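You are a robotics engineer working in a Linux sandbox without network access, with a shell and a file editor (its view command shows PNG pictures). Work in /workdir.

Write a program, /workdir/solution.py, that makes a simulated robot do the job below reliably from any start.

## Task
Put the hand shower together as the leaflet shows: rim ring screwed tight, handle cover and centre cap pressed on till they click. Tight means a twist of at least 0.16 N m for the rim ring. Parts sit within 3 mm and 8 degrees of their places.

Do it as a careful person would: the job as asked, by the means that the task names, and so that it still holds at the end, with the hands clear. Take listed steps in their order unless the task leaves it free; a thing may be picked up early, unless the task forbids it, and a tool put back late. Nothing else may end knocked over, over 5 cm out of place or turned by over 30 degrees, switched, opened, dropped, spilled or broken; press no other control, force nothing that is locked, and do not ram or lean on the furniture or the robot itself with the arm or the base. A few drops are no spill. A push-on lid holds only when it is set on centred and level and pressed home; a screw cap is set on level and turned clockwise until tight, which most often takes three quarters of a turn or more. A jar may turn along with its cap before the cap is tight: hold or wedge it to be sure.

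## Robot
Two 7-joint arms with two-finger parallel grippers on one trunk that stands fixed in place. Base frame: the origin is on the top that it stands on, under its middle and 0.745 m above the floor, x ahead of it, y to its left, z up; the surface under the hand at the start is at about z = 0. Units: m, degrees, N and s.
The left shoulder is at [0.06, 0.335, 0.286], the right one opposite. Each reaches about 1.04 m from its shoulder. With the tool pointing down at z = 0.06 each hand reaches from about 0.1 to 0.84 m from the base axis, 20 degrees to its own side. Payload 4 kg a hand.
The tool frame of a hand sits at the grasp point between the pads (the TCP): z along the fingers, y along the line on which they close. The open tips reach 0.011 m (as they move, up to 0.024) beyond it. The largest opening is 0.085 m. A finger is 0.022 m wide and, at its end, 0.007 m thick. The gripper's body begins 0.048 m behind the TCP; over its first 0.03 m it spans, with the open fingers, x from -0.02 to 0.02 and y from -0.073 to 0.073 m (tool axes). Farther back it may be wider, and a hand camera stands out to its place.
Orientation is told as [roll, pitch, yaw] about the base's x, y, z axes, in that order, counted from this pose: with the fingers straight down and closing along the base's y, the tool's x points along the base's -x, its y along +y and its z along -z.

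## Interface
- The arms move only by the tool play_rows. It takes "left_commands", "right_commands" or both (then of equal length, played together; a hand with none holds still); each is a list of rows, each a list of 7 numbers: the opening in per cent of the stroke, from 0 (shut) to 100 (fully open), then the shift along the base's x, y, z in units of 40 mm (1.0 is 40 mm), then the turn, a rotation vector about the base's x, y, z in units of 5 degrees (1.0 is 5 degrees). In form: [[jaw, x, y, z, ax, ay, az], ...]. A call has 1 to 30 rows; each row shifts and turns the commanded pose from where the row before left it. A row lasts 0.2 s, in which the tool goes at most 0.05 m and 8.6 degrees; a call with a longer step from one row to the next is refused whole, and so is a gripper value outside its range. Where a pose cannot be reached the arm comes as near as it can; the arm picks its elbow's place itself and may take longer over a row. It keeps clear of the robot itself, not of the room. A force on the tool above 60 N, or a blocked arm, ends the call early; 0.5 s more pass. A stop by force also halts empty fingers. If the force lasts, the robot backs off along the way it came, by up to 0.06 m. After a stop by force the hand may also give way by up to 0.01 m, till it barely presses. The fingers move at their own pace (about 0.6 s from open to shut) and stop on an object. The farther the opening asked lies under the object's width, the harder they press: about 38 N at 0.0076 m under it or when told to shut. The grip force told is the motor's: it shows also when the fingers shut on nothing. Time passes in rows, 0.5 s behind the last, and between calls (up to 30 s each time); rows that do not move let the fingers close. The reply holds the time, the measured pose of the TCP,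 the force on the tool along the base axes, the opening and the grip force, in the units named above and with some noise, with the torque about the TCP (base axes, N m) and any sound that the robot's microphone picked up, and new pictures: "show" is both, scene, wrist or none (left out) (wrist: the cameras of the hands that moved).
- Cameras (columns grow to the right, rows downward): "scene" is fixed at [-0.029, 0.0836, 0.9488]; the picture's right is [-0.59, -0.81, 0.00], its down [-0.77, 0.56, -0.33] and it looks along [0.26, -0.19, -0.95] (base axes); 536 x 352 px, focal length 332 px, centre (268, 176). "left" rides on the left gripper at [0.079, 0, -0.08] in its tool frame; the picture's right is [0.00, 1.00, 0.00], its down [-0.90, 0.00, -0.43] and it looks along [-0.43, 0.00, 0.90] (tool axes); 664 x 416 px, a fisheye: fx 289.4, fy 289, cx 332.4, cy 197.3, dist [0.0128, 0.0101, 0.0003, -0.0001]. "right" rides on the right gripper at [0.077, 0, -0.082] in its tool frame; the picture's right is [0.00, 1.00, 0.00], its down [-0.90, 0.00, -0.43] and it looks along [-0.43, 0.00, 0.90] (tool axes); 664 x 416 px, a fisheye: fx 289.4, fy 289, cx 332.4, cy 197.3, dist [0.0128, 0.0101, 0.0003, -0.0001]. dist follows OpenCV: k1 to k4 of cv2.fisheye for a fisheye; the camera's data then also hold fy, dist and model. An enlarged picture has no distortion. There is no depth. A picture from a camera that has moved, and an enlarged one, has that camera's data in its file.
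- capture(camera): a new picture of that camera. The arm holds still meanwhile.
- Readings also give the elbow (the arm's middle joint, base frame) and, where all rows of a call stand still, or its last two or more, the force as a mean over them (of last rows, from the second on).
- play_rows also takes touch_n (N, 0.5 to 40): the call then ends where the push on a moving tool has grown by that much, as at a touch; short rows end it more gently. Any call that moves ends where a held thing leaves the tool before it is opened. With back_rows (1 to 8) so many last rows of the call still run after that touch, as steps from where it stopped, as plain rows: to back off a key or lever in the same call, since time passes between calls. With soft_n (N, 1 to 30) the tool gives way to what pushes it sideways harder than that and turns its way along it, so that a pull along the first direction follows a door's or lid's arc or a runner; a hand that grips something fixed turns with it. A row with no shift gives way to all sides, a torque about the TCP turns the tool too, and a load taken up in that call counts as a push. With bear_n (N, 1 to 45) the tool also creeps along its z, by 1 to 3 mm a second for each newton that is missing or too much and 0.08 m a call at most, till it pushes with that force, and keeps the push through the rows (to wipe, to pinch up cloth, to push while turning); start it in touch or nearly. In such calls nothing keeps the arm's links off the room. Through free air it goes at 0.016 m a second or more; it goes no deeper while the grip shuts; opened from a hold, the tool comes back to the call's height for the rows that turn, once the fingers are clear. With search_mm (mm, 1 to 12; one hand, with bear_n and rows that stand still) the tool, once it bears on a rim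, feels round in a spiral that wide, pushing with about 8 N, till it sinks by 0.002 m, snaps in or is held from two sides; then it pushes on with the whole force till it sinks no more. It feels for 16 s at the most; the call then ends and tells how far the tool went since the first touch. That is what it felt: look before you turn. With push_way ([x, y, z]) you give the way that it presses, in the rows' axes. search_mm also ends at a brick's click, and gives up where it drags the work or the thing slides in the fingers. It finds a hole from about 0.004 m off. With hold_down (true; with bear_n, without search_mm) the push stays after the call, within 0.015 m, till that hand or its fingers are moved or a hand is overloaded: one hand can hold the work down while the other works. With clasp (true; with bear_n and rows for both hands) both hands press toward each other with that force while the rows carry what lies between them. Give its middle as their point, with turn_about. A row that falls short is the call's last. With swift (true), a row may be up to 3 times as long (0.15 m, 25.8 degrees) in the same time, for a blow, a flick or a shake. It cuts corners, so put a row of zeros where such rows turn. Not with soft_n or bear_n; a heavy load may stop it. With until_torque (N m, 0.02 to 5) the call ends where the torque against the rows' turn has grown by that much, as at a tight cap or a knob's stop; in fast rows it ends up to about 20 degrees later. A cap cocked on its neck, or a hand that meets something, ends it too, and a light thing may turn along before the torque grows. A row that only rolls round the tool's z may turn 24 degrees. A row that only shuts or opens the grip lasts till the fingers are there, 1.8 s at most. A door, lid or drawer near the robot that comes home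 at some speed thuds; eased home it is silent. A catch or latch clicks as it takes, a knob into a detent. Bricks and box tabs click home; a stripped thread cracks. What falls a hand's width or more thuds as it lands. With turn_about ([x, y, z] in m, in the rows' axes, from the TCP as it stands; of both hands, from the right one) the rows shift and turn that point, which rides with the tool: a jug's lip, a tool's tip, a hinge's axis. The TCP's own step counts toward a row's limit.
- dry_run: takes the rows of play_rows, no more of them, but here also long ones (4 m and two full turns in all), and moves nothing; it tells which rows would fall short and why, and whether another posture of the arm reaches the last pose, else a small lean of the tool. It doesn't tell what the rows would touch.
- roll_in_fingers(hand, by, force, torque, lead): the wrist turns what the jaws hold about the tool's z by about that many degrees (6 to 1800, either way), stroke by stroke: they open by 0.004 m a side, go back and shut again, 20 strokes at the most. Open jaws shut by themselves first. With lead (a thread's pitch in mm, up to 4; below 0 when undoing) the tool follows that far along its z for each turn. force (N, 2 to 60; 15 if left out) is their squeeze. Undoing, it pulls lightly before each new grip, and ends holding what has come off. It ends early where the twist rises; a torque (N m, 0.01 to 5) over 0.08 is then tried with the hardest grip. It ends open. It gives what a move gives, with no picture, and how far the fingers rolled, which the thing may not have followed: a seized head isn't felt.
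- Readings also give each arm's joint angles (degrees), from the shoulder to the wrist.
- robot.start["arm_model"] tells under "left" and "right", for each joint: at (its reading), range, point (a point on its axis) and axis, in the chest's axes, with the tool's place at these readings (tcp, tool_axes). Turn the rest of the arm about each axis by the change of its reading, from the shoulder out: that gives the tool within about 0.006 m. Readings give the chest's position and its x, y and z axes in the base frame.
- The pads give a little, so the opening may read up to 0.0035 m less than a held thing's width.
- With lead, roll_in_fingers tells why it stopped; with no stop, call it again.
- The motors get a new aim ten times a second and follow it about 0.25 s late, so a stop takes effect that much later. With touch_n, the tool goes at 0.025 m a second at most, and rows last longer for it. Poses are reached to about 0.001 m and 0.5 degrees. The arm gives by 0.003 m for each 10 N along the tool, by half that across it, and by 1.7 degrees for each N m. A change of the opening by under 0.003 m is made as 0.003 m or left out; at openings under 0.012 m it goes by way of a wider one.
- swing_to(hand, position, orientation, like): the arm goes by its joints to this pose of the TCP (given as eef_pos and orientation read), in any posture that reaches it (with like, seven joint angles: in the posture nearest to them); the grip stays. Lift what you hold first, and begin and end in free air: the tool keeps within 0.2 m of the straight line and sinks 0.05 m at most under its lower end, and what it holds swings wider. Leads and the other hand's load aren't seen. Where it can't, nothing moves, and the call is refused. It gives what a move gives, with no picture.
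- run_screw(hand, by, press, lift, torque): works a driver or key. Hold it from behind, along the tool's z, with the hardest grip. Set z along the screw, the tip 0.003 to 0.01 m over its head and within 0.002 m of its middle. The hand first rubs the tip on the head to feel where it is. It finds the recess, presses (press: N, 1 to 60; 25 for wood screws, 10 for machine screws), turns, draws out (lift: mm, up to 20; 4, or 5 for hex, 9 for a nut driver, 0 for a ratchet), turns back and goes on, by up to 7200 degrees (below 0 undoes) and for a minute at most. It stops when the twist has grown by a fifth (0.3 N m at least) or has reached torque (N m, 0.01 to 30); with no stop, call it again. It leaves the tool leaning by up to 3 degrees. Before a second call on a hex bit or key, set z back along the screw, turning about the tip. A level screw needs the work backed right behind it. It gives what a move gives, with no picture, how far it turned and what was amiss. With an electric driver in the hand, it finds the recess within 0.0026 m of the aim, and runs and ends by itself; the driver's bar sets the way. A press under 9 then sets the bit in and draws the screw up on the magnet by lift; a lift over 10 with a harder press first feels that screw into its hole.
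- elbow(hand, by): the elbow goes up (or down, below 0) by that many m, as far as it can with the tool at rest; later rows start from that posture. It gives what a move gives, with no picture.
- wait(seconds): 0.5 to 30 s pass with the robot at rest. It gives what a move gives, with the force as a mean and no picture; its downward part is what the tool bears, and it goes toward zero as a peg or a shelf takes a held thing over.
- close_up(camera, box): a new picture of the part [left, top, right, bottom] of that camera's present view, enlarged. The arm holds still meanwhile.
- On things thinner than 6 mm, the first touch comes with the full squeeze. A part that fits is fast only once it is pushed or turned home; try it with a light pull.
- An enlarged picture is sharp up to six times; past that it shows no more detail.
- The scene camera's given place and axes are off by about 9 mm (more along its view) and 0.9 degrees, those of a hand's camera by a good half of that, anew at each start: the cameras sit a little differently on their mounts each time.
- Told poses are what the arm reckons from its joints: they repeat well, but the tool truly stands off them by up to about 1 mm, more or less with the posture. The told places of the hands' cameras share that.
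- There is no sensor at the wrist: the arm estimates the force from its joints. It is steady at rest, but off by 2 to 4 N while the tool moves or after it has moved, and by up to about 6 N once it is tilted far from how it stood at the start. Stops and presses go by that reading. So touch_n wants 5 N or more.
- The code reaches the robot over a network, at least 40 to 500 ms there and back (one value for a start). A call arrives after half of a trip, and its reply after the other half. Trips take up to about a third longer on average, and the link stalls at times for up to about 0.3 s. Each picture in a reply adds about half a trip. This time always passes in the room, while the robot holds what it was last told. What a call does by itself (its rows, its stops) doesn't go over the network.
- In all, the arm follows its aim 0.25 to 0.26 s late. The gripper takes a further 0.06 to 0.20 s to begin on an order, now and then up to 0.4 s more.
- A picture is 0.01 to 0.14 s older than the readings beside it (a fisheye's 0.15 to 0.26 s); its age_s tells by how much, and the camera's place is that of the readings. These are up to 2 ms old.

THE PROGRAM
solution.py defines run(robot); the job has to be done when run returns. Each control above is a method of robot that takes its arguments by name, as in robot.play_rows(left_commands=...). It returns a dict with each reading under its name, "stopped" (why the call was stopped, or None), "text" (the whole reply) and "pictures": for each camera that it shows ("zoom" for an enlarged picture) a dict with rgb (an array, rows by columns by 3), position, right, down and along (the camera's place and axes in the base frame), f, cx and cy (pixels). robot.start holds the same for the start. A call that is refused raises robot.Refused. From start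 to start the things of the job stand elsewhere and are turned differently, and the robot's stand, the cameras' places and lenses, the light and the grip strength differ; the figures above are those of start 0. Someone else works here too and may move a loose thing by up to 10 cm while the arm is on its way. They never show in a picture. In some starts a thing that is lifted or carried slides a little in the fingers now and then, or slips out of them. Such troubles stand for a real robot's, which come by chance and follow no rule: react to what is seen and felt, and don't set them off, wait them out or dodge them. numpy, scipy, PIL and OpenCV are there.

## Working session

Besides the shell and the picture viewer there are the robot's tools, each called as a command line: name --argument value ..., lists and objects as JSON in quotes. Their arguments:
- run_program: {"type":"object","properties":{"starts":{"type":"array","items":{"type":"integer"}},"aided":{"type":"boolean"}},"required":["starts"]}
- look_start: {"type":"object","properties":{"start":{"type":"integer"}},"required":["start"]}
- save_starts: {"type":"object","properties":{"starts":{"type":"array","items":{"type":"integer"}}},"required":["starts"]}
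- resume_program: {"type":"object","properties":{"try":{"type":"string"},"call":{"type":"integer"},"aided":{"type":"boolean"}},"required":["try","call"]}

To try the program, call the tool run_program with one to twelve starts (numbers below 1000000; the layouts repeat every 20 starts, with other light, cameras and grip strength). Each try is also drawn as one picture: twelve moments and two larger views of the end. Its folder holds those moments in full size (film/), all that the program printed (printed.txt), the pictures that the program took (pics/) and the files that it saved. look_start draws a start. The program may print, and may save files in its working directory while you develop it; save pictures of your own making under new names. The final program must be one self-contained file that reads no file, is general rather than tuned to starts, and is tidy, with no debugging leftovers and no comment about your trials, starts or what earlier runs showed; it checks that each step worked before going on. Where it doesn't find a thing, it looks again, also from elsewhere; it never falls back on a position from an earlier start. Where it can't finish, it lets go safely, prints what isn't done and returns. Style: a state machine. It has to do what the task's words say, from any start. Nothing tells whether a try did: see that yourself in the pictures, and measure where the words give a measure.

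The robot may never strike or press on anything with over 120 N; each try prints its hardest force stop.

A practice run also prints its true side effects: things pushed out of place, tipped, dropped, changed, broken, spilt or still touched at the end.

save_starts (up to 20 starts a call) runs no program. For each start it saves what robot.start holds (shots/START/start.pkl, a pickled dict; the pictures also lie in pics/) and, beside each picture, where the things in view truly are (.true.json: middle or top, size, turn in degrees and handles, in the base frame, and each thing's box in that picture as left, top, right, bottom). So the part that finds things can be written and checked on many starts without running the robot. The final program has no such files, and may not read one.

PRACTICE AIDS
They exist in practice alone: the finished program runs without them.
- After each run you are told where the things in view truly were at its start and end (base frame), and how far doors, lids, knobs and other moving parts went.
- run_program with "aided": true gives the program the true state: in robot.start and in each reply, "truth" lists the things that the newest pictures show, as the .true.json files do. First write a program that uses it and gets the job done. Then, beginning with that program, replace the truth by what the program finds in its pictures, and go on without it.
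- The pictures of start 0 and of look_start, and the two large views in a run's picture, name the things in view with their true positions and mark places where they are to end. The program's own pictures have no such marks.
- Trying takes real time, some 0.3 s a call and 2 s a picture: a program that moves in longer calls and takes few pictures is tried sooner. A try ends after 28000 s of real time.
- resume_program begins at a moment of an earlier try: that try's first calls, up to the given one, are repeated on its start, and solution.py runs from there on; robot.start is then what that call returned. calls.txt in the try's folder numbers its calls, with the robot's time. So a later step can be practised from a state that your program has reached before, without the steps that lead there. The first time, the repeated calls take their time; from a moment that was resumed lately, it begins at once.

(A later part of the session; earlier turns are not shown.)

View /workdir/v/m.png

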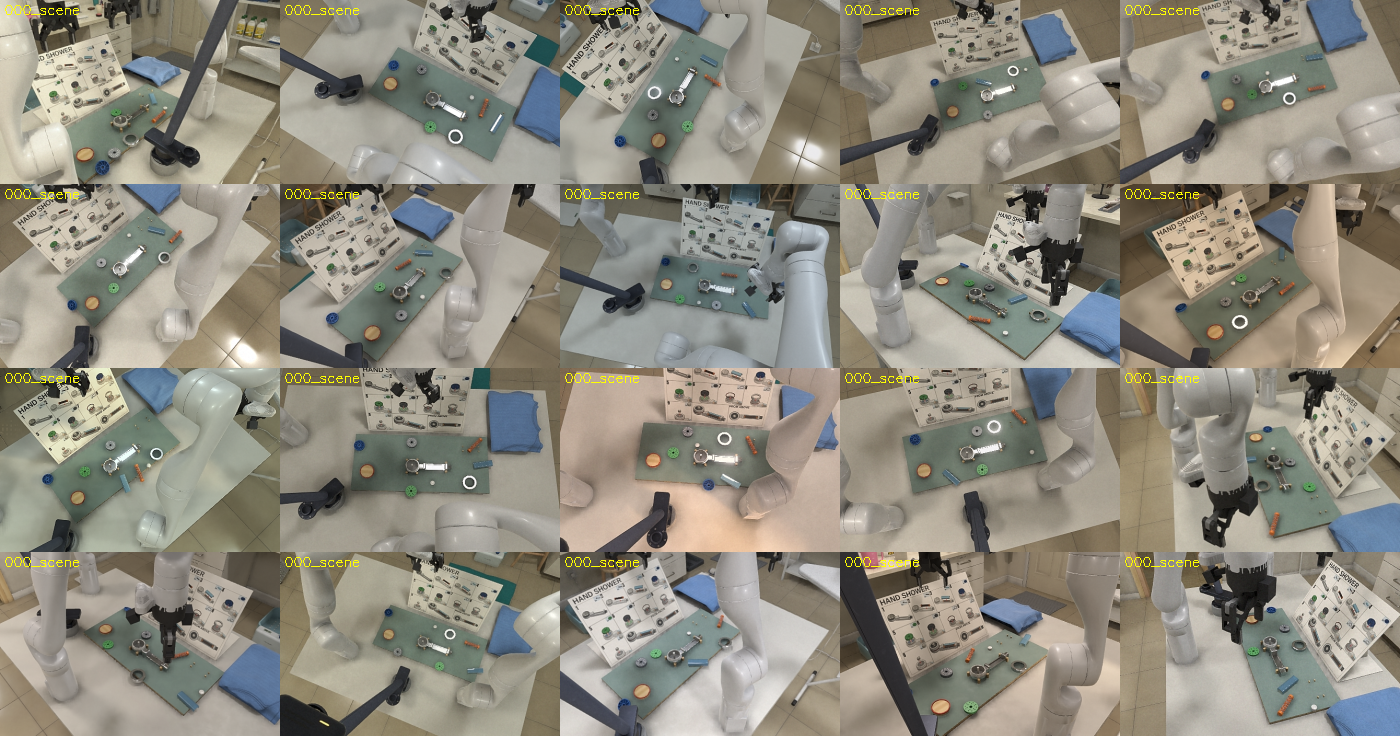

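run_program --starts '[100,101,102,103,107,108,112,113,116,117]' --aided true

```text
start 100: the program crashed; ended at 236 s after 128 calls; force stops 0; side effects: shower rim is still touched; picture: runs/043_start100/film.png
truly, at the start (base frame, m): bead cartridge middle [0.158, -0.166, 0.02], turned 94.0 degrees; swirl wheel middle [0.133, 0.158, 0.015], turned -165.0 degrees; spreader plate middle [0.313, -0.067, 0.016], turned -22.0 degrees; nozzle plate middle [0.146, 0.093, 0.018], turned 9.0 degrees; rim seal middle [0.215, 0.165, 0.022], turned -90.0 degrees; handle cover middle [0.26, -0.25, 0.019], turned 142.0 degrees; rim ring middle [0.151, 0.008, 0.019], turned -88.0 degrees; centre cap middle [0.174, -0.232, 0.018], turned 179.0 degrees; hand shower leaflet middle [0.506, -0.041, 0.133], turned -90.0 degrees; shower body middle [0.24, -0.092, 0.033], turned -90.0 degrees; hand shower board middle [0.26, -0.06, 0.015], turned -90.0 degrees; blue pyjama top middle [0.464, -0.46, 0.039], its own corners (two of the hem, then the upper outer ends) [[0.32, -0.581, 0.002], [0.608, -0.58, 0.002], [0.534, -0.481, 0.047], [0.396, -0.476, 0.047]], the middle of its top edge [0.465, -0.56, 0.047], 43% lying open; folded pyjama top middle [0.464, -0.472, 0.01], turned -91.0 degrees
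truly, at the end (base frame, m): bead cartridge middle [0.319, 0.276, 0.008], turned 142.0 degrees; swirl wheel middle [0.133, 0.158, 0.015], turned -165.0 degrees; spreader plate middle [0.403, 0.299, 0.004], turned 23.0 degrees; nozzle plate middle [0.473, 0.264, 0.006], turned 79.0 degrees; rim seal middle [0.094, -0.067, 0.002], turned -133.0 degrees; handle cover middle [0.068, -0.162, 0.007], turned 93.0 degrees; rim ring middle [0.151, 0.008, 0.09], turned -88.0 degrees; centre cap middle [0.174, -0.232, 0.018], turned 179.0 degrees; shower body middle [0.24, -0.092, 0.033], turned -90.0 degrees; hand shower board middle [0.26, -0.06, 0.015], turned -90.0 degrees; hand shower leaflet middle [0.506, -0.041, 0.133], turned -90.0 degrees; blue pyjama top middle [0.464, -0.46, 0.039], its own corners (two of the hem, then the upper outer ends) [[0.32, -0.581, 0.002], [0.608, -0.58, 0.002], [0.534, -0.481, 0.047], [0.396, -0.476, 0.047]], the middle of its top edge [0.465, -0.56, 0.047], 43% lying open; folded pyjama top middle [0.464, -0.472, 0.01], turned -91.0 degrees
Traceback (most recent call last):
  File "solution.py", line 1837, in run
    j=Job(_Robot(robot)); j.todo=j.todo[FIRST:LAST]; j.handled=HANDLED; j.run()
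                                                                        ~~~~~^^
  File "solution.py", line 1911, in _run3
    try: _lay(s,*best,0.); _log('LAID',k.name,round(u),round(v),_truth(k))
         ~~~~^^^^^^^^^^^^
TypeError: Value after * must be an iterable, not NoneType

start 101: the program ran to its end; ended at 949 s after 440 calls; force stops 0; side effects: none; picture: runs/043_start101/film.png
truly, at the start (base frame, m): bead cartridge middle [0.524, -0.223, 0.02], turned -129.0 degrees; swirl wheel middle [0.21, 0.067, 0.016], turned 165.0 degrees; spreader plate middle [0.289, -0.238, 0.016], turned 139.0 degrees; nozzle plate middle [0.323, 0.013, 0.018], turned -60.0 degrees; rim seal middle [0.177, -0.014, 0.022], turned -45.0 degrees; handle cover middle [0.552, -0.299, 0.019], turned -141.0 degrees; rim ring middle [0.374, -0.303, 0.019], turned 79.0 degrees; centre cap middle [0.491, -0.166, 0.018], turned 2.0 degrees; hand shower leaflet middle [0.53, 0.044, 0.133], turned -47.0 degrees; shower body middle [0.376, -0.178, 0.033], turned -45.0 degrees; hand shower board middle [0.368, -0.142, 0.015], turned -45.0 degrees
truly, at the end (base frame, m): bead cartridge middle [0.389, -0.402, 0.008], turned -180.0 degrees; swirl wheel middle [0.209, 0.068, 0.016], turned 165.0 degrees; spreader plate middle [0.153, 0.128, 0.004], turned 178.0 degrees; nozzle plate middle [0.092, 0.073, 0.006], turned -153.0 degrees; rim seal middle [0.198, 0.196, 0.002], turned 22.0 degrees; handle cover middle [0.497, -0.51, 0.007], turned -161.0 degrees; rim ring middle [0.541, -0.43, 0.007], turned 67.0 degrees; centre cap middle [0.539, -0.307, 0.018], turned 30.0 degrees
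bead cartridge picked troubles 0 [198.0, -173.0]
handle cover picked troubles 0 [351.0, -176.0]
spreader plate picked troubles 0 [-340.0, 48.0]
nozzle plate picked troubles 0 [-345.0, -35.0]
rim seal FAILED troubles 6 [-353.0, 125.0]
rim ring picked troubles 0 [324.0, -88.0]
centre cap picked troubles 4 [-328.0, 203.0]
Not done: swirl wheel

start 102: the program ran to its end; ended at 644 s after 353 calls; force stops 0; side effects: none; picture: runs/043_start102/film.png
truly, at the start (base frame, m): bead cartridge middle [0.326, -0.339, 0.02], turned 37.0 degrees; swirl wheel middle [0.187, 0.099, 0.013], turned 145.0 degrees; spreader plate middle [0.163, -0.175, 0.016], turned 135.0 degrees; nozzle plate middle [0.251, -0.052, 0.018], turned 100.0 degrees; rim seal middle [0.141, -0.05, 0.022], turned -45.0 degrees; handle cover middle [0.426, -0.355, 0.019], turned 41.0 degrees; rim ring middle [0.344, -0.081, 0.019], turned 121.0 degrees; centre cap middle [0.476, -0.217, 0.018], turned 155.0 degrees; hand shower leaflet middle [0.522, -0.013, 0.133], turned -46.0 degrees; shower body middle [0.341, -0.214, 0.033], turned -45.0 degrees; hand shower board middle [0.332, -0.177, 0.015], turned -45.0 degrees; blue pyjama top middle [0.759, -0.315, 0.039], its own corners (two of the hem, then the upper outer ends) [[0.743, -0.503, 0.002], [0.946, -0.299, 0.002], [0.824, -0.281, 0.047], [0.723, -0.375, 0.047]], the middle of its top edge [0.831, -0.385, 0.047], 43% lying open
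truly, at the end (base frame, m): bead cartridge middle [0.397, -0.516, 0.008], turned -40.0 degrees; swirl wheel middle [0.187, 0.099, 0.013], turned 145.0 degrees; spreader plate middle [0.071, -0.155, 0.004], turned 150.0 degrees; nozzle plate middle [0.117, 0.087, 0.006], turned 63.0 degrees; rim seal middle [0.225, -0.332, 0.002], turned -48.0 degrees; handle cover middle [0.516, -0.467, 0.007], turned -41.0 degrees; rim ring middle [0.242, -0.319, 0.009], turned 118.0 degrees; centre cap middle [0.118, -0.19, 0.006], turned 168.0 degrees
bead cartridge picked troubles 0 [287.0, -194.0]
handle cover picked troubles 0 [336.0, -74.0]
spreader plate picked troubles 1 [-198.0, -168.0]
nozzle plate picked troubles 0 [-338.0, 34.0]
rim seal FAILED troubles 6 [34.0, -184.0]
rim ring FAILED troubles 6 [38.0, -164.0]
centre cap picked troubles 0 [-142.0, -161.0]
Not done: swirl wheel

start 103: the program ran to its end; ended at 733 s after 364 calls; force stops 0; side effects: none; picture: runs/043_start103/film.png
truly, at the start (base frame, m): bead cartridge middle [0.456, -0.432, 0.021], turned 20.0 degrees; swirl wheel middle [0.237, 0.114, 0.011], turned -48.0 degrees; spreader plate middle [0.286, -0.03, 0.016], turned -96.0 degrees; nozzle plate middle [0.206, -0.214, 0.018], turned 78.0 degrees; rim seal middle [0.141, -0.05, 0.022], turned -45.0 degrees; handle cover middle [0.352, -0.117, 0.019], turned 103.0 degrees; rim ring middle [0.48, -0.23, 0.019], turned -66.0 degrees; centre cap middle [0.52, -0.286, 0.018], turned -15.0 degrees; hand shower leaflet middle [0.52, -0.006, 0.133], turned -46.0 degrees; shower body middle [0.341, -0.214, 0.033], turned -45.0 degrees; hand shower board middle [0.332, -0.177, 0.015], turned -45.0 degrees
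truly, at the end (base frame, m): bead cartridge middle [0.175, 0.194, 0.009], turned 22.0 degrees; swirl wheel middle [0.237, 0.114, 0.011], turned -48.0 degrees; spreader plate middle [0.418, -0.504, 0.004], turned -54.0 degrees; nozzle plate middle [0.228, -0.3, 0.006], turned 115.0 degrees; rim seal middle [0.108, 0.074, 0.012], turned -51.0 degrees; handle cover middle [0.465, -0.367, 0.019], turned 0.0 degrees; rim ring middle [0.121, 0.082, 0.007], turned -75.0 degrees; centre cap middle [0.189, 0.114, 0.006], turned 36.0 degrees
bead cartridge picked troubles 0 [-375.0, 152.0]
handle cover picked troubles 0 [374.0, -53.0]
spreader plate picked troubles 0 [291.0, -174.0]
nozzle plate picked troubles 0 [15.0, -161.0]
rim seal FAILED troubles 6 [-331.0, 34.0]
rim ring FAILED troubles 6 [-332.0, 34.0]
centre cap picked troubles 0 [-306.0, 104.0]
Not done: swirl wheel

start 107: the program ran to its end; ended at 637 s after 298 calls; force stops 0; side effects: none; picture: runs/043_start107/film.png
truly, at the start (base frame, m): bead cartridge middle [0.471, -0.153, 0.021], turned 137.0 degrees; swirl wheel middle [0.24, 0.102, 0.016], turned 148.0 degrees; spreader plate middle [0.192, -0.118, 0.016], turned 153.0 degrees; nozzle plate middle [0.32, -0.244, 0.018], turned -48.0 degrees; rim seal middle [0.177, -0.014, 0.022], turned -45.0 degrees; handle cover middle [0.436, -0.349, 0.019], turned 88.0 degrees; rim ring middle [0.34, -0.011, 0.019], turned -68.0 degrees; centre cap middle [0.258, -0.186, 0.018], turned 163.0 degrees; shower body middle [0.376, -0.178, 0.033], turned -45.0 degrees; hand shower leaflet middle [0.547, 0.022, 0.133], turned -45.0 degrees; hand shower board middle [0.368, -0.141, 0.015], turned -45.0 degrees; blue pyjama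 top middle [0.794, -0.28, 0.039], its own corners (two of the hem, then the upper outer ends) [[0.778, -0.468, 0.002], [0.981, -0.263, 0.002], [0.859, -0.246, 0.047], [0.758, -0.34, 0.047]], the middle of its top edge [0.866, -0.35, 0.047], 43% lying open
truly, at the end (base frame, m): bead cartridge middle [0.226, -0.272, 0.009], turned 147.0 degrees; swirl wheel middle [0.24, 0.103, 0.016], turned 148.0 degrees; spreader plate middle [0.456, -0.446, 0.004], turned 26.0 degrees; nozzle plate middle [0.389, -0.447, 0.006], turned -101.0 degrees; rim seal middle [0.287, 0.22, 0.002], turned 10.0 degrees; handle cover middle [0.188, 0.18, 0.007], turned -105.0 degrees; rim ring middle [0.537, -0.501, 0.007], turned -154.0 degrees; centre cap middle [0.5, -0.442, 0.009], turned -152.0 degrees
bead cartridge picked troubles 0 [-2.0, -194.0]
handle cover picked troubles 0 [-356.0, 97.0]
spreader plate picked troubles 0 [280.0, -154.0]
nozzle plate picked troubles 0 [232.0, -202.0]
rim seal FAILED troubles 6 [-315.0, 197.0]
rim ring picked troubles 0 [374.0, -134.0]
centre cap picked troubles 0 [315.0, -105.0]
Not done: swirl wheel

start 108: the program crashed; ended at 227 s after 114 calls; force stops 0; side effects: shower seal is still touched; picture: runs/043_start108/film.png
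truly, at the start (base frame, m): bead cartridge middle [0.345, -0.268, 0.02], turned -15.0 degrees; swirl wheel middle [0.269, 0.137, 0.015], turned 88.0 degrees; spreader plate middle [0.299, -0.028, 0.016], turned 110.0 degrees; nozzle plate middle [0.387, -0.064, 0.018], turned 154.0 degrees; rim seal middle [0.177, -0.014, 0.022], turned -45.0 degrees; handle cover middle [0.498, -0.146, 0.019], turned 28.0 degrees; rim ring middle [0.563, -0.248, 0.019], turned 148.0 degrees; centre cap middle [0.433, -0.337, 0.018], turned -10.0 degrees; hand shower leaflet middle [0.544, 0.035, 0.133], turned -45.0 degrees; shower body middle [0.376, -0.178, 0.033], turned -45.0 degrees; hand shower board middle [0.368, -0.141, 0.015], turned -45.0 degrees; blue pyjama top middle [0.794, -0.28, 0.039], its own corners (two of the hem, then the upper outer ends) [[0.778, -0.468, 0.002], [0.981, -0.263, 0.002], [0.859, -0.246, 0.047], [0.758, -0.34, 0.047]], the middle of its top edge [0.866, -0.35, 0.047], 43% lying open; folded pyjama top middle [0.804, -0.288, 0.01], turned -46.0 degrees
truly, at the end (base frame, m): bead cartridge middle [0.125, 0.092, 0.008], turned -93.0 degrees; swirl wheel middle [0.269, 0.137, 0.015], turned 88.0 degrees; spreader plate middle [0.111, -0.1, 0.004], turned 59.0 degrees; nozzle plate middle [0.154, -0.165, 0.006], turned 169.0 degrees; rim seal middle [0.275, -0.047, 0.085], turned -59.0 degrees; handle cover middle [0.23, -0.274, 0.007], turned 114.0 degrees; rim ring middle [0.563, -0.248, 0.019], turned 148.0 degrees; centre cap middle [0.433, -0.337, 0.018], turned -10.0 degrees; hand shower board middle [0.368, -0.142, 0.015], turned -45.0 degrees; shower body middle [0.376, -0.179, 0.033], turned -45.0 degrees; hand shower leaflet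 middle [0.544, 0.035, 0.133], turned -45.0 degrees
Traceback (most recent call last):
  File "solution.py", line 1837, in run
    j=Job(_Robot(robot)); j.todo=j.todo[FIRST:LAST]; j.handled=HANDLED; j.run()
                                                                        ~~~~~^^
  File "solution.py", line 1911, in _run3
    try: _lay(s,*best,0.); _log('LAID',k.name,round(u),round(v),_truth(k))
         ~~~~^^^^^^^^^^^^
TypeError: Value after * must be an iterable, not NoneType

start 112: the program ran to its end; ended at 822 s after 411 calls; force stops 0; side effects: none; picture: runs/043_start112/film.png
truly, at the start (base frame, m): bead cartridge middle [0.309, -0.328, 0.02], turned 25.0 degrees; swirl wheel middle [0.132, -0.163, 0.015], turned 152.0 degrees; spreader plate middle [0.254, -0.012, 0.016], turned -119.0 degrees; nozzle plate middle [0.351, -0.063, 0.018], turned 61.0 degrees; rim seal middle [0.215, 0.065, 0.022], turned -90.0 degrees; handle cover middle [0.152, -0.248, 0.019], turned 63.0 degrees; rim ring middle [0.329, -0.217, 0.019], turned -144.0 degrees; centre cap middle [0.293, -0.107, 0.018], turned -20.0 degrees; hand shower leaflet middle [0.499, -0.175, 0.133], turned -90.0 degrees; blue pyjama top middle [0.464, -0.56, 0.039], its own corners (two of the hem, then the upper outer ends) [[0.32, -0.681, 0.002], [0.608, -0.68, 0.002], [0.534, -0.581, 0.047], [0.396, -0.576, 0.047]], the middle of its top edge [0.465, -0.66, 0.047], 43% lying open; folded pyjama top middle [0.464, -0.572, 0.01], turned -91.0 degrees; hand shower board middle [0.26, -0.16, 0.015], turned -90.0 degrees; shower body middle [0.24, -0.192, 0.033], turned -90.0 degrees
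truly, at the end (base frame, m): bead cartridge middle [0.332, 0.176, 0.008], turned -56.0 degrees; swirl wheel middle [0.132, -0.163, 0.015], turned 152.0 degrees; spreader plate middle [0.098, -0.095, 0.004], turned -180.0 degrees; nozzle plate middle [0.075, -0.156, 0.006], turned 29.0 degrees; rim seal middle [0.47, 0.203, 0.002], turned -82.0 degrees; handle cover middle [0.322, 0.067, 0.019], turned -45.0 degrees; rim ring middle [0.464, 0.16, 0.009], turned -93.0 degrees; centre cap middle [0.272, 0.158, 0.006], turned -46.0 degrees; blue pyjama top middle [0.464, -0.57, 0.038], its own corners (two of the hem, then the upper outer ends) [[0.33, -0.701, 0.002], [0.607, -0.685, 0.002], [0.534, -0.589, 0.047], [0.395, -0.588, 0.047]], the middle of its top edge [0.463, -0.657, 0.047], 42% lying open
bead cartridge picked troubles 0 [-337.0, 74.0]
handle cover picked troubles 4 [-373.0, 136.0]
spreader plate picked troubles 0 [-66.0, -160.0]
nozzle plate picked troubles 0 [-4.0, -183.0]
rim seal FAILED troubles 6 [-365.0, 210.0]
rim ring FAILED troubles 6 [-322.0, 207.0]
centre cap picked troubles 0 [-319.0, 14.0]
Not done: swirl wheel

start 113: the program crashed; ended at 282 s after 126 calls; force stops 0; side effects: shower seal is still touched; picture: runs/043_start113/film.png
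truly, at the start (base frame, m): bead cartridge middle [0.35, -0.283, 0.021], turned -152.0 degrees; swirl wheel middle [0.358, 0.177, 0.016], turned -25.0 degrees; spreader plate middle [0.161, -0.07, 0.016], turned 163.0 degrees; nozzle plate middle [0.33, -0.089, 0.018], turned 159.0 degrees; rim seal middle [0.215, 0.165, 0.022], turned -90.0 degrees; handle cover middle [0.16, 0.062, 0.019], turned 35.0 degrees; rim ring middle [0.33, -0.165, 0.019], turned -90.0 degrees; centre cap middle [0.183, -0.292, 0.018], turned -73.0 degrees; blue pyjama top middle [0.464, -0.46, 0.039], its own corners (two of the hem, then the upper outer ends) [[0.32, -0.581, 0.002], [0.608, -0.58, 0.002], [0.534, -0.481, 0.047], [0.396, -0.476, 0.047]], the middle of its top edge [0.465, -0.56, 0.047], 43% lying open; hand shower leaflet middle [0.51, -0.06, 0.133], turned -90.0 degrees; folded pyjama top middle [0.464, -0.472, 0.01], turned -91.0 degrees; hand shower board middle [0.26, -0.06, 0.015], turned -90.0 degrees
truly, at the end (base frame, m): bead cartridge middle [0.338, 0.317, 0.009], turned 43.0 degrees; swirl wheel middle [0.358, 0.177, 0.016], turned -25.0 degrees; spreader plate middle [0.372, 0.268, 0.004], turned -151.0 degrees; nozzle plate middle [0.475, 0.262, 0.006], turned -120.0 degrees; rim seal middle [0.277, 0.088, 0.083], turned -116.0 degrees; handle cover middle [0.089, -0.14, 0.007], turned -62.0 degrees; rim ring middle [0.33, -0.165, 0.019], turned -90.0 degrees; centre cap middle [0.183, -0.292, 0.018], turned -73.0 degrees; hand shower board middle [0.26, -0.06, 0.015], turned -90.0 degrees; shower body middle [0.24, -0.092, 0.033], turned -90.0 degrees; hand shower leaflet middle [0.51, -0.06, 0.133], turned -90.0 degrees; blue pyjama top middle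 [0.464, -0.46, 0.039], its own corners (two of the hem, then the upper outer ends) [[0.32, -0.581, 0.002], [0.608, -0.58, 0.002], [0.534, -0.481, 0.047], [0.396, -0.476, 0.047]], the middle of its top edge [0.465, -0.56, 0.047], 43% lying open
Traceback (most recent call last):
  File "solution.py", line 1837, in run
    j=Job(_Robot(robot)); j.todo=j.todo[FIRST:LAST]; j.handled=HANDLED; j.run()
                                                                        ~~~~~^^
  File "solution.py", line 1911, in _run3
    try: _lay(s,*best,0.); _log('LAID',k.name,round(u),round(v),_truth(k))
         ~~~~^^^^^^^^^^^^
TypeError: Value after * must be an iterable, not NoneType

start 116: the program crashed; ended at 204 s after 110 calls; force stops 0; side effects: shower seal is still touched; picture: runs/043_start116/film.png
truly, at the start (base frame, m): bead cartridge middle [0.325, -0.275, 0.021], turned -90.0 degrees; swirl wheel middle [0.334, 0.219, 0.016], turned -116.0 degrees; spreader plate middle [0.152, -0.153, 0.016], turned -41.0 degrees; nozzle plate middle [0.143, 0.081, 0.018], turned 133.0 degrees; rim seal middle [0.215, 0.165, 0.022], turned -90.0 degrees; handle cover middle [0.198, -0.333, 0.019], turned -68.0 degrees; rim ring middle [0.336, -0.146, 0.019], turned 47.0 degrees; centre cap middle [0.348, -0.056, 0.018], turned 61.0 degrees; hand shower leaflet middle [0.505, -0.075, 0.133], turned -91.0 degrees; blue pyjama top middle [0.464, -0.46, 0.039], its own corners (two of the hem, then the upper outer ends) [[0.32, -0.581, 0.002], [0.608, -0.58, 0.002], [0.534, -0.481, 0.047], [0.396, -0.476, 0.047]], the middle of its top edge [0.465, -0.56, 0.047], 43% lying open; folded pyjama top middle [0.464, -0.472, 0.01], turned -91.0 degrees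; hand shower board middle [0.26, -0.06, 0.015], turned -90.0 degrees; shower body middle [0.24, -0.092, 0.033], turned -90.0 degrees
truly, at the end (base frame, m): bead cartridge middle [0.431, 0.295, 0.008], turned 15.0 degrees; swirl wheel middle [0.334, 0.219, 0.016], turned -116.0 degrees; spreader plate middle [0.329, 0.318, 0.004], turned 79.0 degrees; nozzle plate middle [0.108, -0.181, 0.006], turned 159.0 degrees; rim seal middle [0.306, 0.117, 0.084], turned -40.0 degrees; handle cover middle [0.061, -0.109, 0.007], turned -64.0 degrees; rim ring middle [0.336, -0.146, 0.019], turned 47.0 degrees; centre cap middle [0.348, -0.056, 0.018], turned 61.0 degrees; hand shower board middle [0.26, -0.06, 0.015], turned -90.0 degrees; shower body middle [0.24, -0.092, 0.033], turned -90.0 degrees; hand shower leaflet middle [0.505, -0.075, 0.133], turned -91.0 degrees; blue pyjama top middle [0.464, -0.46, 0.039], its own corners (two of the hem, then the upper outer ends) [[0.32, -0.581, 0.002], [0.608, -0.58, 0.002], [0.534, -0.481, 0.047], [0.396, -0.476, 0.047]], the middle of its top edge [0.465, -0.56, 0.047], 43% lying open; folded pyjama top middle [0.464, -0.472, 0.01], turned -91.0 degrees
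Traceback (most recent call last):
  File "solution.py", line 1837, in run
    j=Job(_Robot(robot)); j.todo=j.todo[FIRST:LAST]; j.handled=HANDLED; j.run()
                                                                        ~~~~~^^
  File "solution.py", line 1911, in _run3
    try: _lay(s,*best,0.); _log('LAID',k.name,round(u),round(v),_truth(k))
         ~~~~^^^^^^^^^^^^
TypeError: Value after * must be an iterable, not NoneType

start 117: the program ran to its end; ended at 604 s after 341 calls; force stops 0; side effects: none; picture: runs/043_start117/film.png
truly, at the start (base frame, m): bead cartridge middle [0.544, -0.347, 0.02], turned 160.0 degrees; swirl wheel middle [0.128, 0.045, 0.012], turned -103.0 degrees; spreader plate middle [0.361, -0.052, 0.016], turned 158.0 degrees; nozzle plate middle [0.315, 0.003, 0.018], turned -45.0 degrees; rim seal middle [0.177, -0.014, 0.022], turned -45.0 degrees; handle cover middle [0.303, -0.226, 0.019], turned 87.0 degrees; rim ring middle [0.406, -0.351, 0.019], turned -85.0 degrees; centre cap middle [0.472, -0.195, 0.018], turned -165.0 degrees; hand shower leaflet middle [0.524, 0.044, 0.133], turned -45.0 degrees; shower body middle [0.376, -0.178, 0.033], turned -45.0 degrees; hand shower board middle [0.368, -0.141, 0.015], turned -45.0 degrees
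truly, at the end (base frame, m): bead cartridge middle [0.396, -0.455, 0.009], turned 138.0 degrees; swirl wheel middle [0.128, 0.045, 0.012], turned -103.0 degrees; spreader plate middle [0.538, -0.425, 0.004], turned 136.0 degrees; nozzle plate middle [0.313, -0.323, 0.006], turned -10.0 degrees; rim seal middle [0.129, 0.121, 0.002], turned -24.0 degrees; handle cover middle [0.494, -0.534, 0.007], turned -47.0 degrees; rim ring middle [0.228, 0.248, 0.007], turned 10.0 degrees; centre cap middle [0.113, 0.111, 0.008], turned -124.0 degrees
bead cartridge picked troubles 0 [243.0, -203.0]
handle cover picked troubles 0 [368.0, -185.0]
spreader plate picked troubles 0 None
nozzle plate picked troubles 0 [92.0, -166.0]
rim seal FAILED troubles 6 [-354.0, 16.0]
rim ring picked troubles 0 [-375.0, 175.0]
centre cap FAILED troubles 6 [-359.0, -6.0]
Not done: swirl wheel
```

```bash
cd /workdir; ls; ls src; wc -l src/*; cat build.sh; cat lg.sh; ls tries 2>/dev/null | tail -15
```

```text
__pycache__
build.sh
cal.pkl
collect_old.py
dev.py
ds.py
e1.py
ed.py
exp
exp.sh
final.py
flip037.py
lg.sh
lg2.sh
lib0.py
m1.py
mont.py
op.py
pics
rl.py
runs
shots
solution.py
src
src_032
src_036
src_041
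start0
t1.py
t10.py
t11.py
t12.py
t13.py
t14.py
t15.py
t16.py
t17.py
t18.py
t19.py
t2.py
t20.py
t21.py
t22.py
t23.py
t24.py
t25.py
t26.py
t27.py
t28.py
t29.py
t3.py
t30.py
t31.py
t32.py
t4.py
t5.py
t6.py
t7.py
t8.py
t9.py
tab.py
v
x1.npy
10_core.py
20_picture.py
30_fit.py
40_things.py
50_hand.py
60_plan.py
70_job.py
90_dev.py
   46 src/10_core.py
  101 src/20_picture.py
  237 src/30_fit.py
  228 src/40_things.py
  205 src/50_hand.py
  211 src/60_plan.py
  676 src/70_job.py
  218 src/90_dev.py
 1922 total
#!/bin/sh
# ./build.sh [final | "DROPS=2; ASSIST=True"]
cd /workdir
cat src/[1-7]0_*.py > final.py
if [ "$1" = final ]; then cp final.py solution.py; else cat final.py src/90_dev.py | sed "s/^#MODE/$1/" > solution.py; fi
python3 -m py_compile solution.py && wc -l solution.py
#!/bin/sh
# lg.sh run_start pattern [width]
grep -vE "^\[[0-9]+ [0-9]+s\] +(fit|lower|play_rows|swing_to|roll_in)" runs/$1/log.txt | sed -E 's/\.0([],])/\1/g; s/, /,/g; s/bead cartridge/CART/; s/handle cover/COVER/; s/swirl wheel/WHEEL/; s/spreader plate/SPR/; s/nozzle plate/NOZ/; s/rim seal/SEAL/; s/rim ring/RING/; s/centre cap/CAP/' | grep -E "$2" | cut -c1-${3:-190}
```

```bash
cd /workdir; cat src/10_core.py src/20_picture.py src/30_fit.py
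```

```text
"""Assembles the hand shower on its board, in the order of the leaflet.

Lengths are in metres and angles in degrees. A hand's "heading" is the way in which its camera
sticks out; the fingers close across it. The board's frame has u along the shower's handle and
v toward the leaflet.
"""
import re
from contextlib import suppress
from copy import copy
from dataclasses import dataclass, replace
from enum import Enum, auto
from functools import lru_cache
from itertools import product

import cv2
import numpy as np
from scipy.interpolate import interp1d
from scipy.ndimage import gaussian_filter1d, map_coordinates
from scipy.optimize import least_squares
from scipy.spatial import ConvexHull
from scipy.spatial.distance import cdist
from scipy.spatial.transform import Rotation

MM = 0.001
UPRIGHT = (0.0, 0.0)


def wrap(angle):
    return (angle + 180.0) % 360.0 - 180.0


def way(angle):
    return np.array([np.cos(np.radians(angle)), np.sin(np.radians(angle))])


def bearing(vector):
    return float(np.degrees(np.arctan2(vector[1], vector[0])))


def at(xy, z):
    return np.array([xy[0], xy[1], z], float)


def about_z(angle, lean=UPRIGHT):
    """Turned about the vertical, and then leaning by these angles about its own x and y."""
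    return Rotation.from_euler('ZYX', [angle, lean[1], lean[0]], degrees=True)


# ---------------------------------------------------------------- pictures

BOARD_COLOUR = np.array([0.315, 0.355, 0.330])


def ramp(value, low, high):
    return np.clip((value - low) / (high - low), 0.0, 1.0)


def shade_of(rgb, name):
    """One aspect of a white-balanced picture, as an image with one or more channels."""
    r, g, b = np.moveaxis(rgb, -1, 0)
    total = r + g + b + 12.0
    red, green, blue = (r - g) / total, (g - (r + b) / 2) / total, (b - r) / total
    channels = {
        'any': lambda: [np.log(total), 4 * red, 4 * blue],
        'light': lambda: [np.log(total)],
        'grey': lambda: [ramp(np.abs(green) + np.abs(red) / 2, 0.045, 0.015)],
        'board': lambda: [ramp(green, 0.008, 0.023) * ramp(red, 0.03, 0.01)],
        'orange': lambda: [ramp(red, 0.08, 0.19)],
        'red': lambda: [ramp(red, 0.12, 0.30)],
        'green': lambda: [ramp(green, 0.07, 0.14)],
        'blue': lambda: [ramp(blue - 2 * green, 0.10, 0.26)],
        'sky': lambda: [ramp(blue, 0.025, 0.10) * ramp(green, -0.03, -0.005)],
        'pale sky': lambda: [ramp(blue, 0.021, 0.052) * ramp(green, -0.03, -0.005)],
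    }[name]()
    return np.stack(channels, axis=-1).astype(np.float32)


def blurred(image, sigma):
    return cv2.GaussianBlur(image, (0, 0), sigma).reshape(image.shape)


def sample(image, pixels):
    """The image's channels at these (column, row) places; the border continues outward."""
    rows, columns = pixels[..., 1], pixels[..., 0]
    return np.stack([map_coordinates(image[..., c], [rows, columns], order=1, mode='nearest')
                     for c in range(image.shape[2])], axis=-1)


def edge_field(shade, sigma, signed):
    """Per pixel a vector up to 1 long: down the slope if signed, else at twice the slope's angle."""
    down, right = np.gradient(blurred(shade, sigma) * sigma, axis=(0, 1))
    power = (right ** 2 + down ** 2).sum(axis=2, keepdims=True)
    if signed:
        return -np.concatenate([right, down], axis=2) / np.sqrt(power + 0.06 ** 2)
    parts = [(right ** 2 - down ** 2).sum(axis=2), (2 * right * down).sum(axis=2)]
    return np.stack(parts, axis=-1) / (power + 0.025 ** 2)


class Picture:
    """A picture with its camera. `mount` corrects the told place and axes, `tint` the colours."""

    def __init__(self, data, mount=None, tint=None):
        self.rgb = np.asarray(data['rgb'])
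        self.f, self.fy = data['f'], data.get('fy') or data['f']
        self.cx, self.cy = data['cx'], data['cy']
        self.dist = data['dist'] if data.get('model') == 'fisheye' else None
        self.told_place = np.array(data['position'], float)
        self.told_axes = np.array([data['right'], data['down'], data['along']], float).T
        self.tint = np.ones(3) if tint is None else tint
        self.shades = {}
        self.correct(mount)

    def correct(self, mount):
        mount = np.zeros(6) if mount is None else mount
        self.place = self.told_place + self.told_axes @ mount[:3]
        self.axes = self.told_axes @ Rotation.from_rotvec(mount[3:]).as_matrix()

    def tinted(self, tint):
        other = copy(self)
        other.tint, other.shades = np.array(tint, float), {}
        return other

    def project(self, points):
        x, y, z = np.moveaxis((points - self.place) @ self.axes, -1, 0)
        if self.dist is None:
            scale = 1.0 / np.maximum(z, 1e-6)
        else:
            radius = np.hypot(x, y) + 1e-12
            angle = np.arctan2(radius, z)
            scale = angle * (1 + sum(k * angle ** (2 * i + 2) for i, k in enumerate(self.dist))) / radius
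        return np.stack([self.cx + self.f * x * scale, self.cy + self.fy * y * scale], axis=-1)

    def shows(self, pixels):
        return ((pixels >= 1) & (pixels <= np.array(self.rgb.shape[1::-1]) - 2)).all(axis=-1)

    def scale(self, point):
        """Pixels per metre, across the line of sight, at this point."""
        ends = self.project(np.array([point, point + MM * self.axes[:, 0]]))
        return float(np.linalg.norm(ends[1] - ends[0])) / MM

    def colours(self, points):
        return sample(self.rgb.astype(np.float32), self.project(points)) * self.tint

    def shade(self, name):
        if name not in self.shades:
            self.shades[name] = shade_of(blurred(self.rgb.astype(np.float32), 0.8) * self.tint, name)
        return self.shades[name]


# ---------------------------------------------------------------- fitting shapes to pictures

@dataclass(frozen=True)
class Pose:
    centre: np.ndarray
    turn: Rotation

    @staticmethod
    def flat(xy, z, yaw=0.0):
        return Pose(at(xy, z), about_z(yaw))

    @property
    def yaw(self):
        return bearing(self.turn.apply([1.0, 0.0, 0.0]))

    @property
    def up(self):
        return self.turn.apply([0.0, 0.0, 1.0])

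    @property
    def tilt(self):
        return float(np.degrees(np.arccos(np.clip(self.up[2], -1.0, 1.0))))

    @property
    def slant(self):
        """The tilt of a thing that counts as level either way up."""
        return min(self.tilt, 180.0 - self.tilt)

    def carry(self, points):
        return self.centre + points @ self.turn.as_matrix().T

    def local(self, points):
        return (points - self.centre) @ self.turn.as_matrix()

    def xy(self, u, v):
        return self.carry(np.array([u, v, 0.0]) * MM)[:2]

    def nudged(self, change, frame):
        """Shifted by change[:3] and turned by change[3:] (degrees), both in the axes of `frame`."""
        return Pose(self.centre + frame.apply(change[:3]),
                    Rotation.from_rotvec(frame.apply(change[3:]), degrees=True) * self.turn)


@dataclass(frozen=True)
class Circle:
    """A level circle (mm). With `side` 1 or -1, only the half toward or away from the camera."""
    radius: float
    height: float
    shade: str = 'any'
    side: int = 0
    inward: bool = False

    def trace(self, eye):
        angles = np.linspace(0.0, 2 * np.pi, int(np.clip(4 * self.radius, 32, 90)), endpoint=False)
        out = np.stack([np.cos(angles), np.sin(angles), 0 * angles], axis=1)
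        points = (self.radius * out + [0.0, 0.0, self.height]) * MM
        sight = eye - points
        facing = (out * sight).sum(axis=1) / np.linalg.norm(sight, axis=1)
        keep = self.side * facing >= 0.05 * abs(self.side)
        return points[keep], np.cross([0.0, 0.0, -1.0 if self.inward else 1.0], out[keep])


@dataclass(frozen=True)
class Line:
    """A straight edge (mm); its shade falls toward its right."""
    start: tuple
    end: tuple
    shade: str = 'any'
    count: int = 30

    def trace(self, eye):
        points = np.linspace(self.start, self.end, self.count) * MM
        return points, np.tile((points[-1] - points[0]) / np.linalg.norm(points[-1] - points[0]), (self.count, 1))


@dataclass(frozen=True)
class Outline:
    """The silhouette of the convex body with these corners (mm)."""
    corners: np.ndarray
    shade: str
    count: int = 140

    def trace(self, eye):
        corners = self.corners * MM
        back = eye / np.linalg.norm(eye)
        right = np.cross([0.3, 0.9, 0.1], back)
        right /= np.linalg.norm(right)
        rays = corners - eye
        flat = rays @ np.stack([right, np.cross(back, right)], axis=1) / -(rays @ back)[:, None]
        order = ConvexHull(flat).vertices
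        loop = np.append(order, order[0])
        run = np.append(0.0, np.cumsum(np.linalg.norm(np.diff(flat[loop], axis=0), axis=1)))
        stops = (np.arange(self.count) + 0.5) / self.count * run[-1]
        side = np.searchsorted(run, stops) - 1
        along = np.diff(corners[loop], axis=0)[side]
        share = (stops - run[side]) / np.diff(run)[side]
        return corners[loop][side] + share[:, None] * along, along / np.linalg.norm(along, axis=1, keepdims=True)


def drum(radius, low, high, axis=2):
    """Corners (mm) of a cylinder along the given axis."""
    angles = np.linspace(0.0, 2 * np.pi, 48, endpoint=False)
    ends = [np.stack([radius * np.cos(angles), radius * np.sin(angles), 0 * angles + h], axis=1) for h in (low, high)]
    return np.roll(np.vstack(ends), axis - 2, axis=1)


def traced(picture, edge, pose):
    """An edge's points in the shape's frame, their pixels, and its outward normals in the picture."""
    points, tangents = edge.trace(pose.local(picture.place))
    pixels = picture.project(pose.carry(points))
    step = picture.project(pose.carry(points + 1e-5 * tangents)) - pixels
    normals = np.stack([-step[:, 1], step[:, 0]], axis=1) / (np.linalg.norm(step, axis=1, keepdims=True) + 1e-12)
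    return points, pixels, normals


def keyed(normals, shade):
    """The normals in the form of that shade's edge field."""
    if shade != 'any':
        return normals
    return np.stack([normals[:, 0] ** 2 - normals[:, 1] ** 2, 2 * normals.prod(axis=1)], axis=1)


def ranked(pictures, shape, poses, reach, pitch):
    """Each pose at that place of a level grid (mm) where it lies best on the pictures' edges; the best pose first."""
    ticks = np.arange(-round(reach / pitch), round(reach / pitch) + 1) * pitch * MM
    shifts = np.stack([*np.meshgrid(ticks, ticks), np.zeros((len(ticks), len(ticks)))], axis=-1).reshape(-1, 3)
    score = np.zeros((len(poses), len(shifts)))
    for picture in pictures:
        sigma = float(np.clip(0.7 * pitch * MM * picture.scale(poses[0].centre), 1.0, 20.0))
        fields = {name: edge_field(picture.shade(name), sigma, name != 'any') for name in {e.shade for e in shape}}
        limit = np.array(picture.rgb.shape[1::-1]) - 1
        for (index, pose), edge in product(enumerate(poses), shape):
            points, _, normals = traced(picture, edge, pose)
            pixels = picture.project(pose.carry(points[::2])[None] + shifts[:, None])
            column, row = np.moveaxis(np.clip(np.rint(pixels), 0, limit).astype(int), -1, 0)
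            agreement = (fields[edge.shade][row, column] * keyed(normals[::2], edge.shade)).sum(axis=2)
            score[index] += (agreement * picture.shows(pixels)).sum(axis=1)
    return [Pose(poses[index].centre + shifts[score[index].argmax()], poses[index].turn) for index in np.argsort(-score.max(axis=1))]


def sweep(pictures, shape, poses, reach, pitch):
    return ranked(pictures, shape, poses, reach, pitch)[0]


@dataclass
class Match:
    """Points of a shape, and the edges of one picture that were found across from them."""
    picture: Picture
    points: np.ndarray
    normals: np.ndarray
    targets: np.ndarray
    weights: np.ndarray
    scale: float

    def misses(self, pose):
        pixels = self.picture.project(pose.carry(self.points))
        return ((pixels - self.targets) * self.normals).sum(axis=1) / self.scale


def match(picture, shape, pose, reach):
    scale = float(np.clip(picture.scale(pose.centre), 0.1 / MM, 30 / MM))
    sigma = max(0.8, 0.15 * MM * scale)
    steps = np.arange(-np.ceil(2 * reach * scale) - 2, np.ceil(2 * reach * scale) + 3) / 2
    smooth = {name: blurred(picture.shade(name), sigma) for name in {e.shade for e in shape}}
    found = []
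    for edge in shape:
        points, pixels, normals = traced(picture, edge, pose)
        profile = sample(smooth[edge.shade], pixels[:, None] + steps[None, :, None] * normals[:, None])
        slope = np.gradient(profile, axis=1) * 2 * np.hypot(sigma, 1.5)
        strength = np.linalg.norm(slope, axis=2) if edge.shade == 'any' else np.maximum(-slope[..., 0], 0.0)
        peaked = (strength[:, 1:-1] >= strength[:, :-2]) & (strength[:, 1:-1] > strength[:, 2:])
        merit = peaked * np.sqrt(strength[:, 1:-1]) * np.exp(-0.5 * (steps[1:-1] / (0.8 * reach * scale)) ** 2)
        index, rows = merit.argmax(axis=1) + 1, np.arange(len(points))
        before, peak, after = (strength[rows, index + k] for k in (-1, 0, 1))
        offset = steps[index] + np.clip(0.25 * (after - before) / (2 * peak - before - after + 1e-9), -0.5, 0.5)
        weights = ramp(peak, 0.012, 0.05) * (merit.max(axis=1) > 0) * picture.shows(pixels)
        found.append((points, normals, pixels + offset[:, None] * normals, weights))
    return Match(picture, *(np.concatenate(column) for column in zip(*found)), scale)


@dataclass
class Sighting:
    pose: Pose
    support: float
    matches: list


def settle(pictures, shape, start, spread, reaches=(1.2, 0.7, 0.5), frame=Rotation.identity()):
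    """Fits the pose to the edges. `spread` (mm and degrees) is how far each of its six parts may give."""
    spread = np.array(spread, float) * [MM, MM, MM, 1.0, 1.0, 1.0]
    free = spread > 0
    give = np.zeros(free.sum())

    def posed(values):
        change = np.zeros(6)
        change[free] = values * spread[free]
        return start.nudged(change, frame)

    for reach in reaches:
        matches = [match(picture, shape, posed(give), reach * MM) for picture in pictures]

        def misfit(values):
            pose = posed(values)
            return np.concatenate([m.misses(pose) * m.weights / (0.3 * reach * MM) for m in matches] + [values])

        give = least_squares(misfit, give, loss='cauchy', max_nfev=15).x
    pose = posed(give)
    close = [m.weights * (np.abs(m.misses(pose)) < max(0.35 * MM, 0.8 / m.scale)) for m in matches]
    return Sighting(pose, float(np.concatenate(close).mean()), matches)


def along_sight(picture, pose, distances):
    """The pose moved nearer and farther (mm) along the camera's line of sight."""
    sight = (pose.centre - picture.place) / np.linalg.norm(pose.centre - picture.place)
    return [Pose(pose.centre + sight * distance * MM, pose.turn) for distance in distances]


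def bundle(pictures, shape, pose):
    """The camera's mount and the shape's level place that agree best with all pictures."""
    matches = []
    for picture in pictures:
        rough = sweep([picture], shape, along_sight(picture, pose, range(-15, 16, 3)), 20, 0.8)
        rough = sweep([picture], shape, along_sight(picture, rough, range(-3, 4)), 1.2, 0.2)
        matches += settle([picture], shape, rough, (2, 2, 2, 0, 0, 0), (0.5, 0.4)).matches

    def misfit(values):
        for picture in pictures:
            picture.correct(values[:6])
        placed = Pose(pose.centre + at(values[6:], 0.0), pose.turn)
        return np.concatenate([m.misses(placed) * m.weights / MM for m in matches]
                              + [values[:3] / (4 * MM), values[3:6] / np.radians(0.5)])

    values = least_squares(misfit, np.zeros(8), loss='soft_l1', x_scale=MM).x
    misfit(values)
    return values[:6], settle(pictures, shape, Pose(pose.centre + at(values[6:], 0.0), pose.turn), (1, 1, 0, 0, 0, 0), (0.5,))
```

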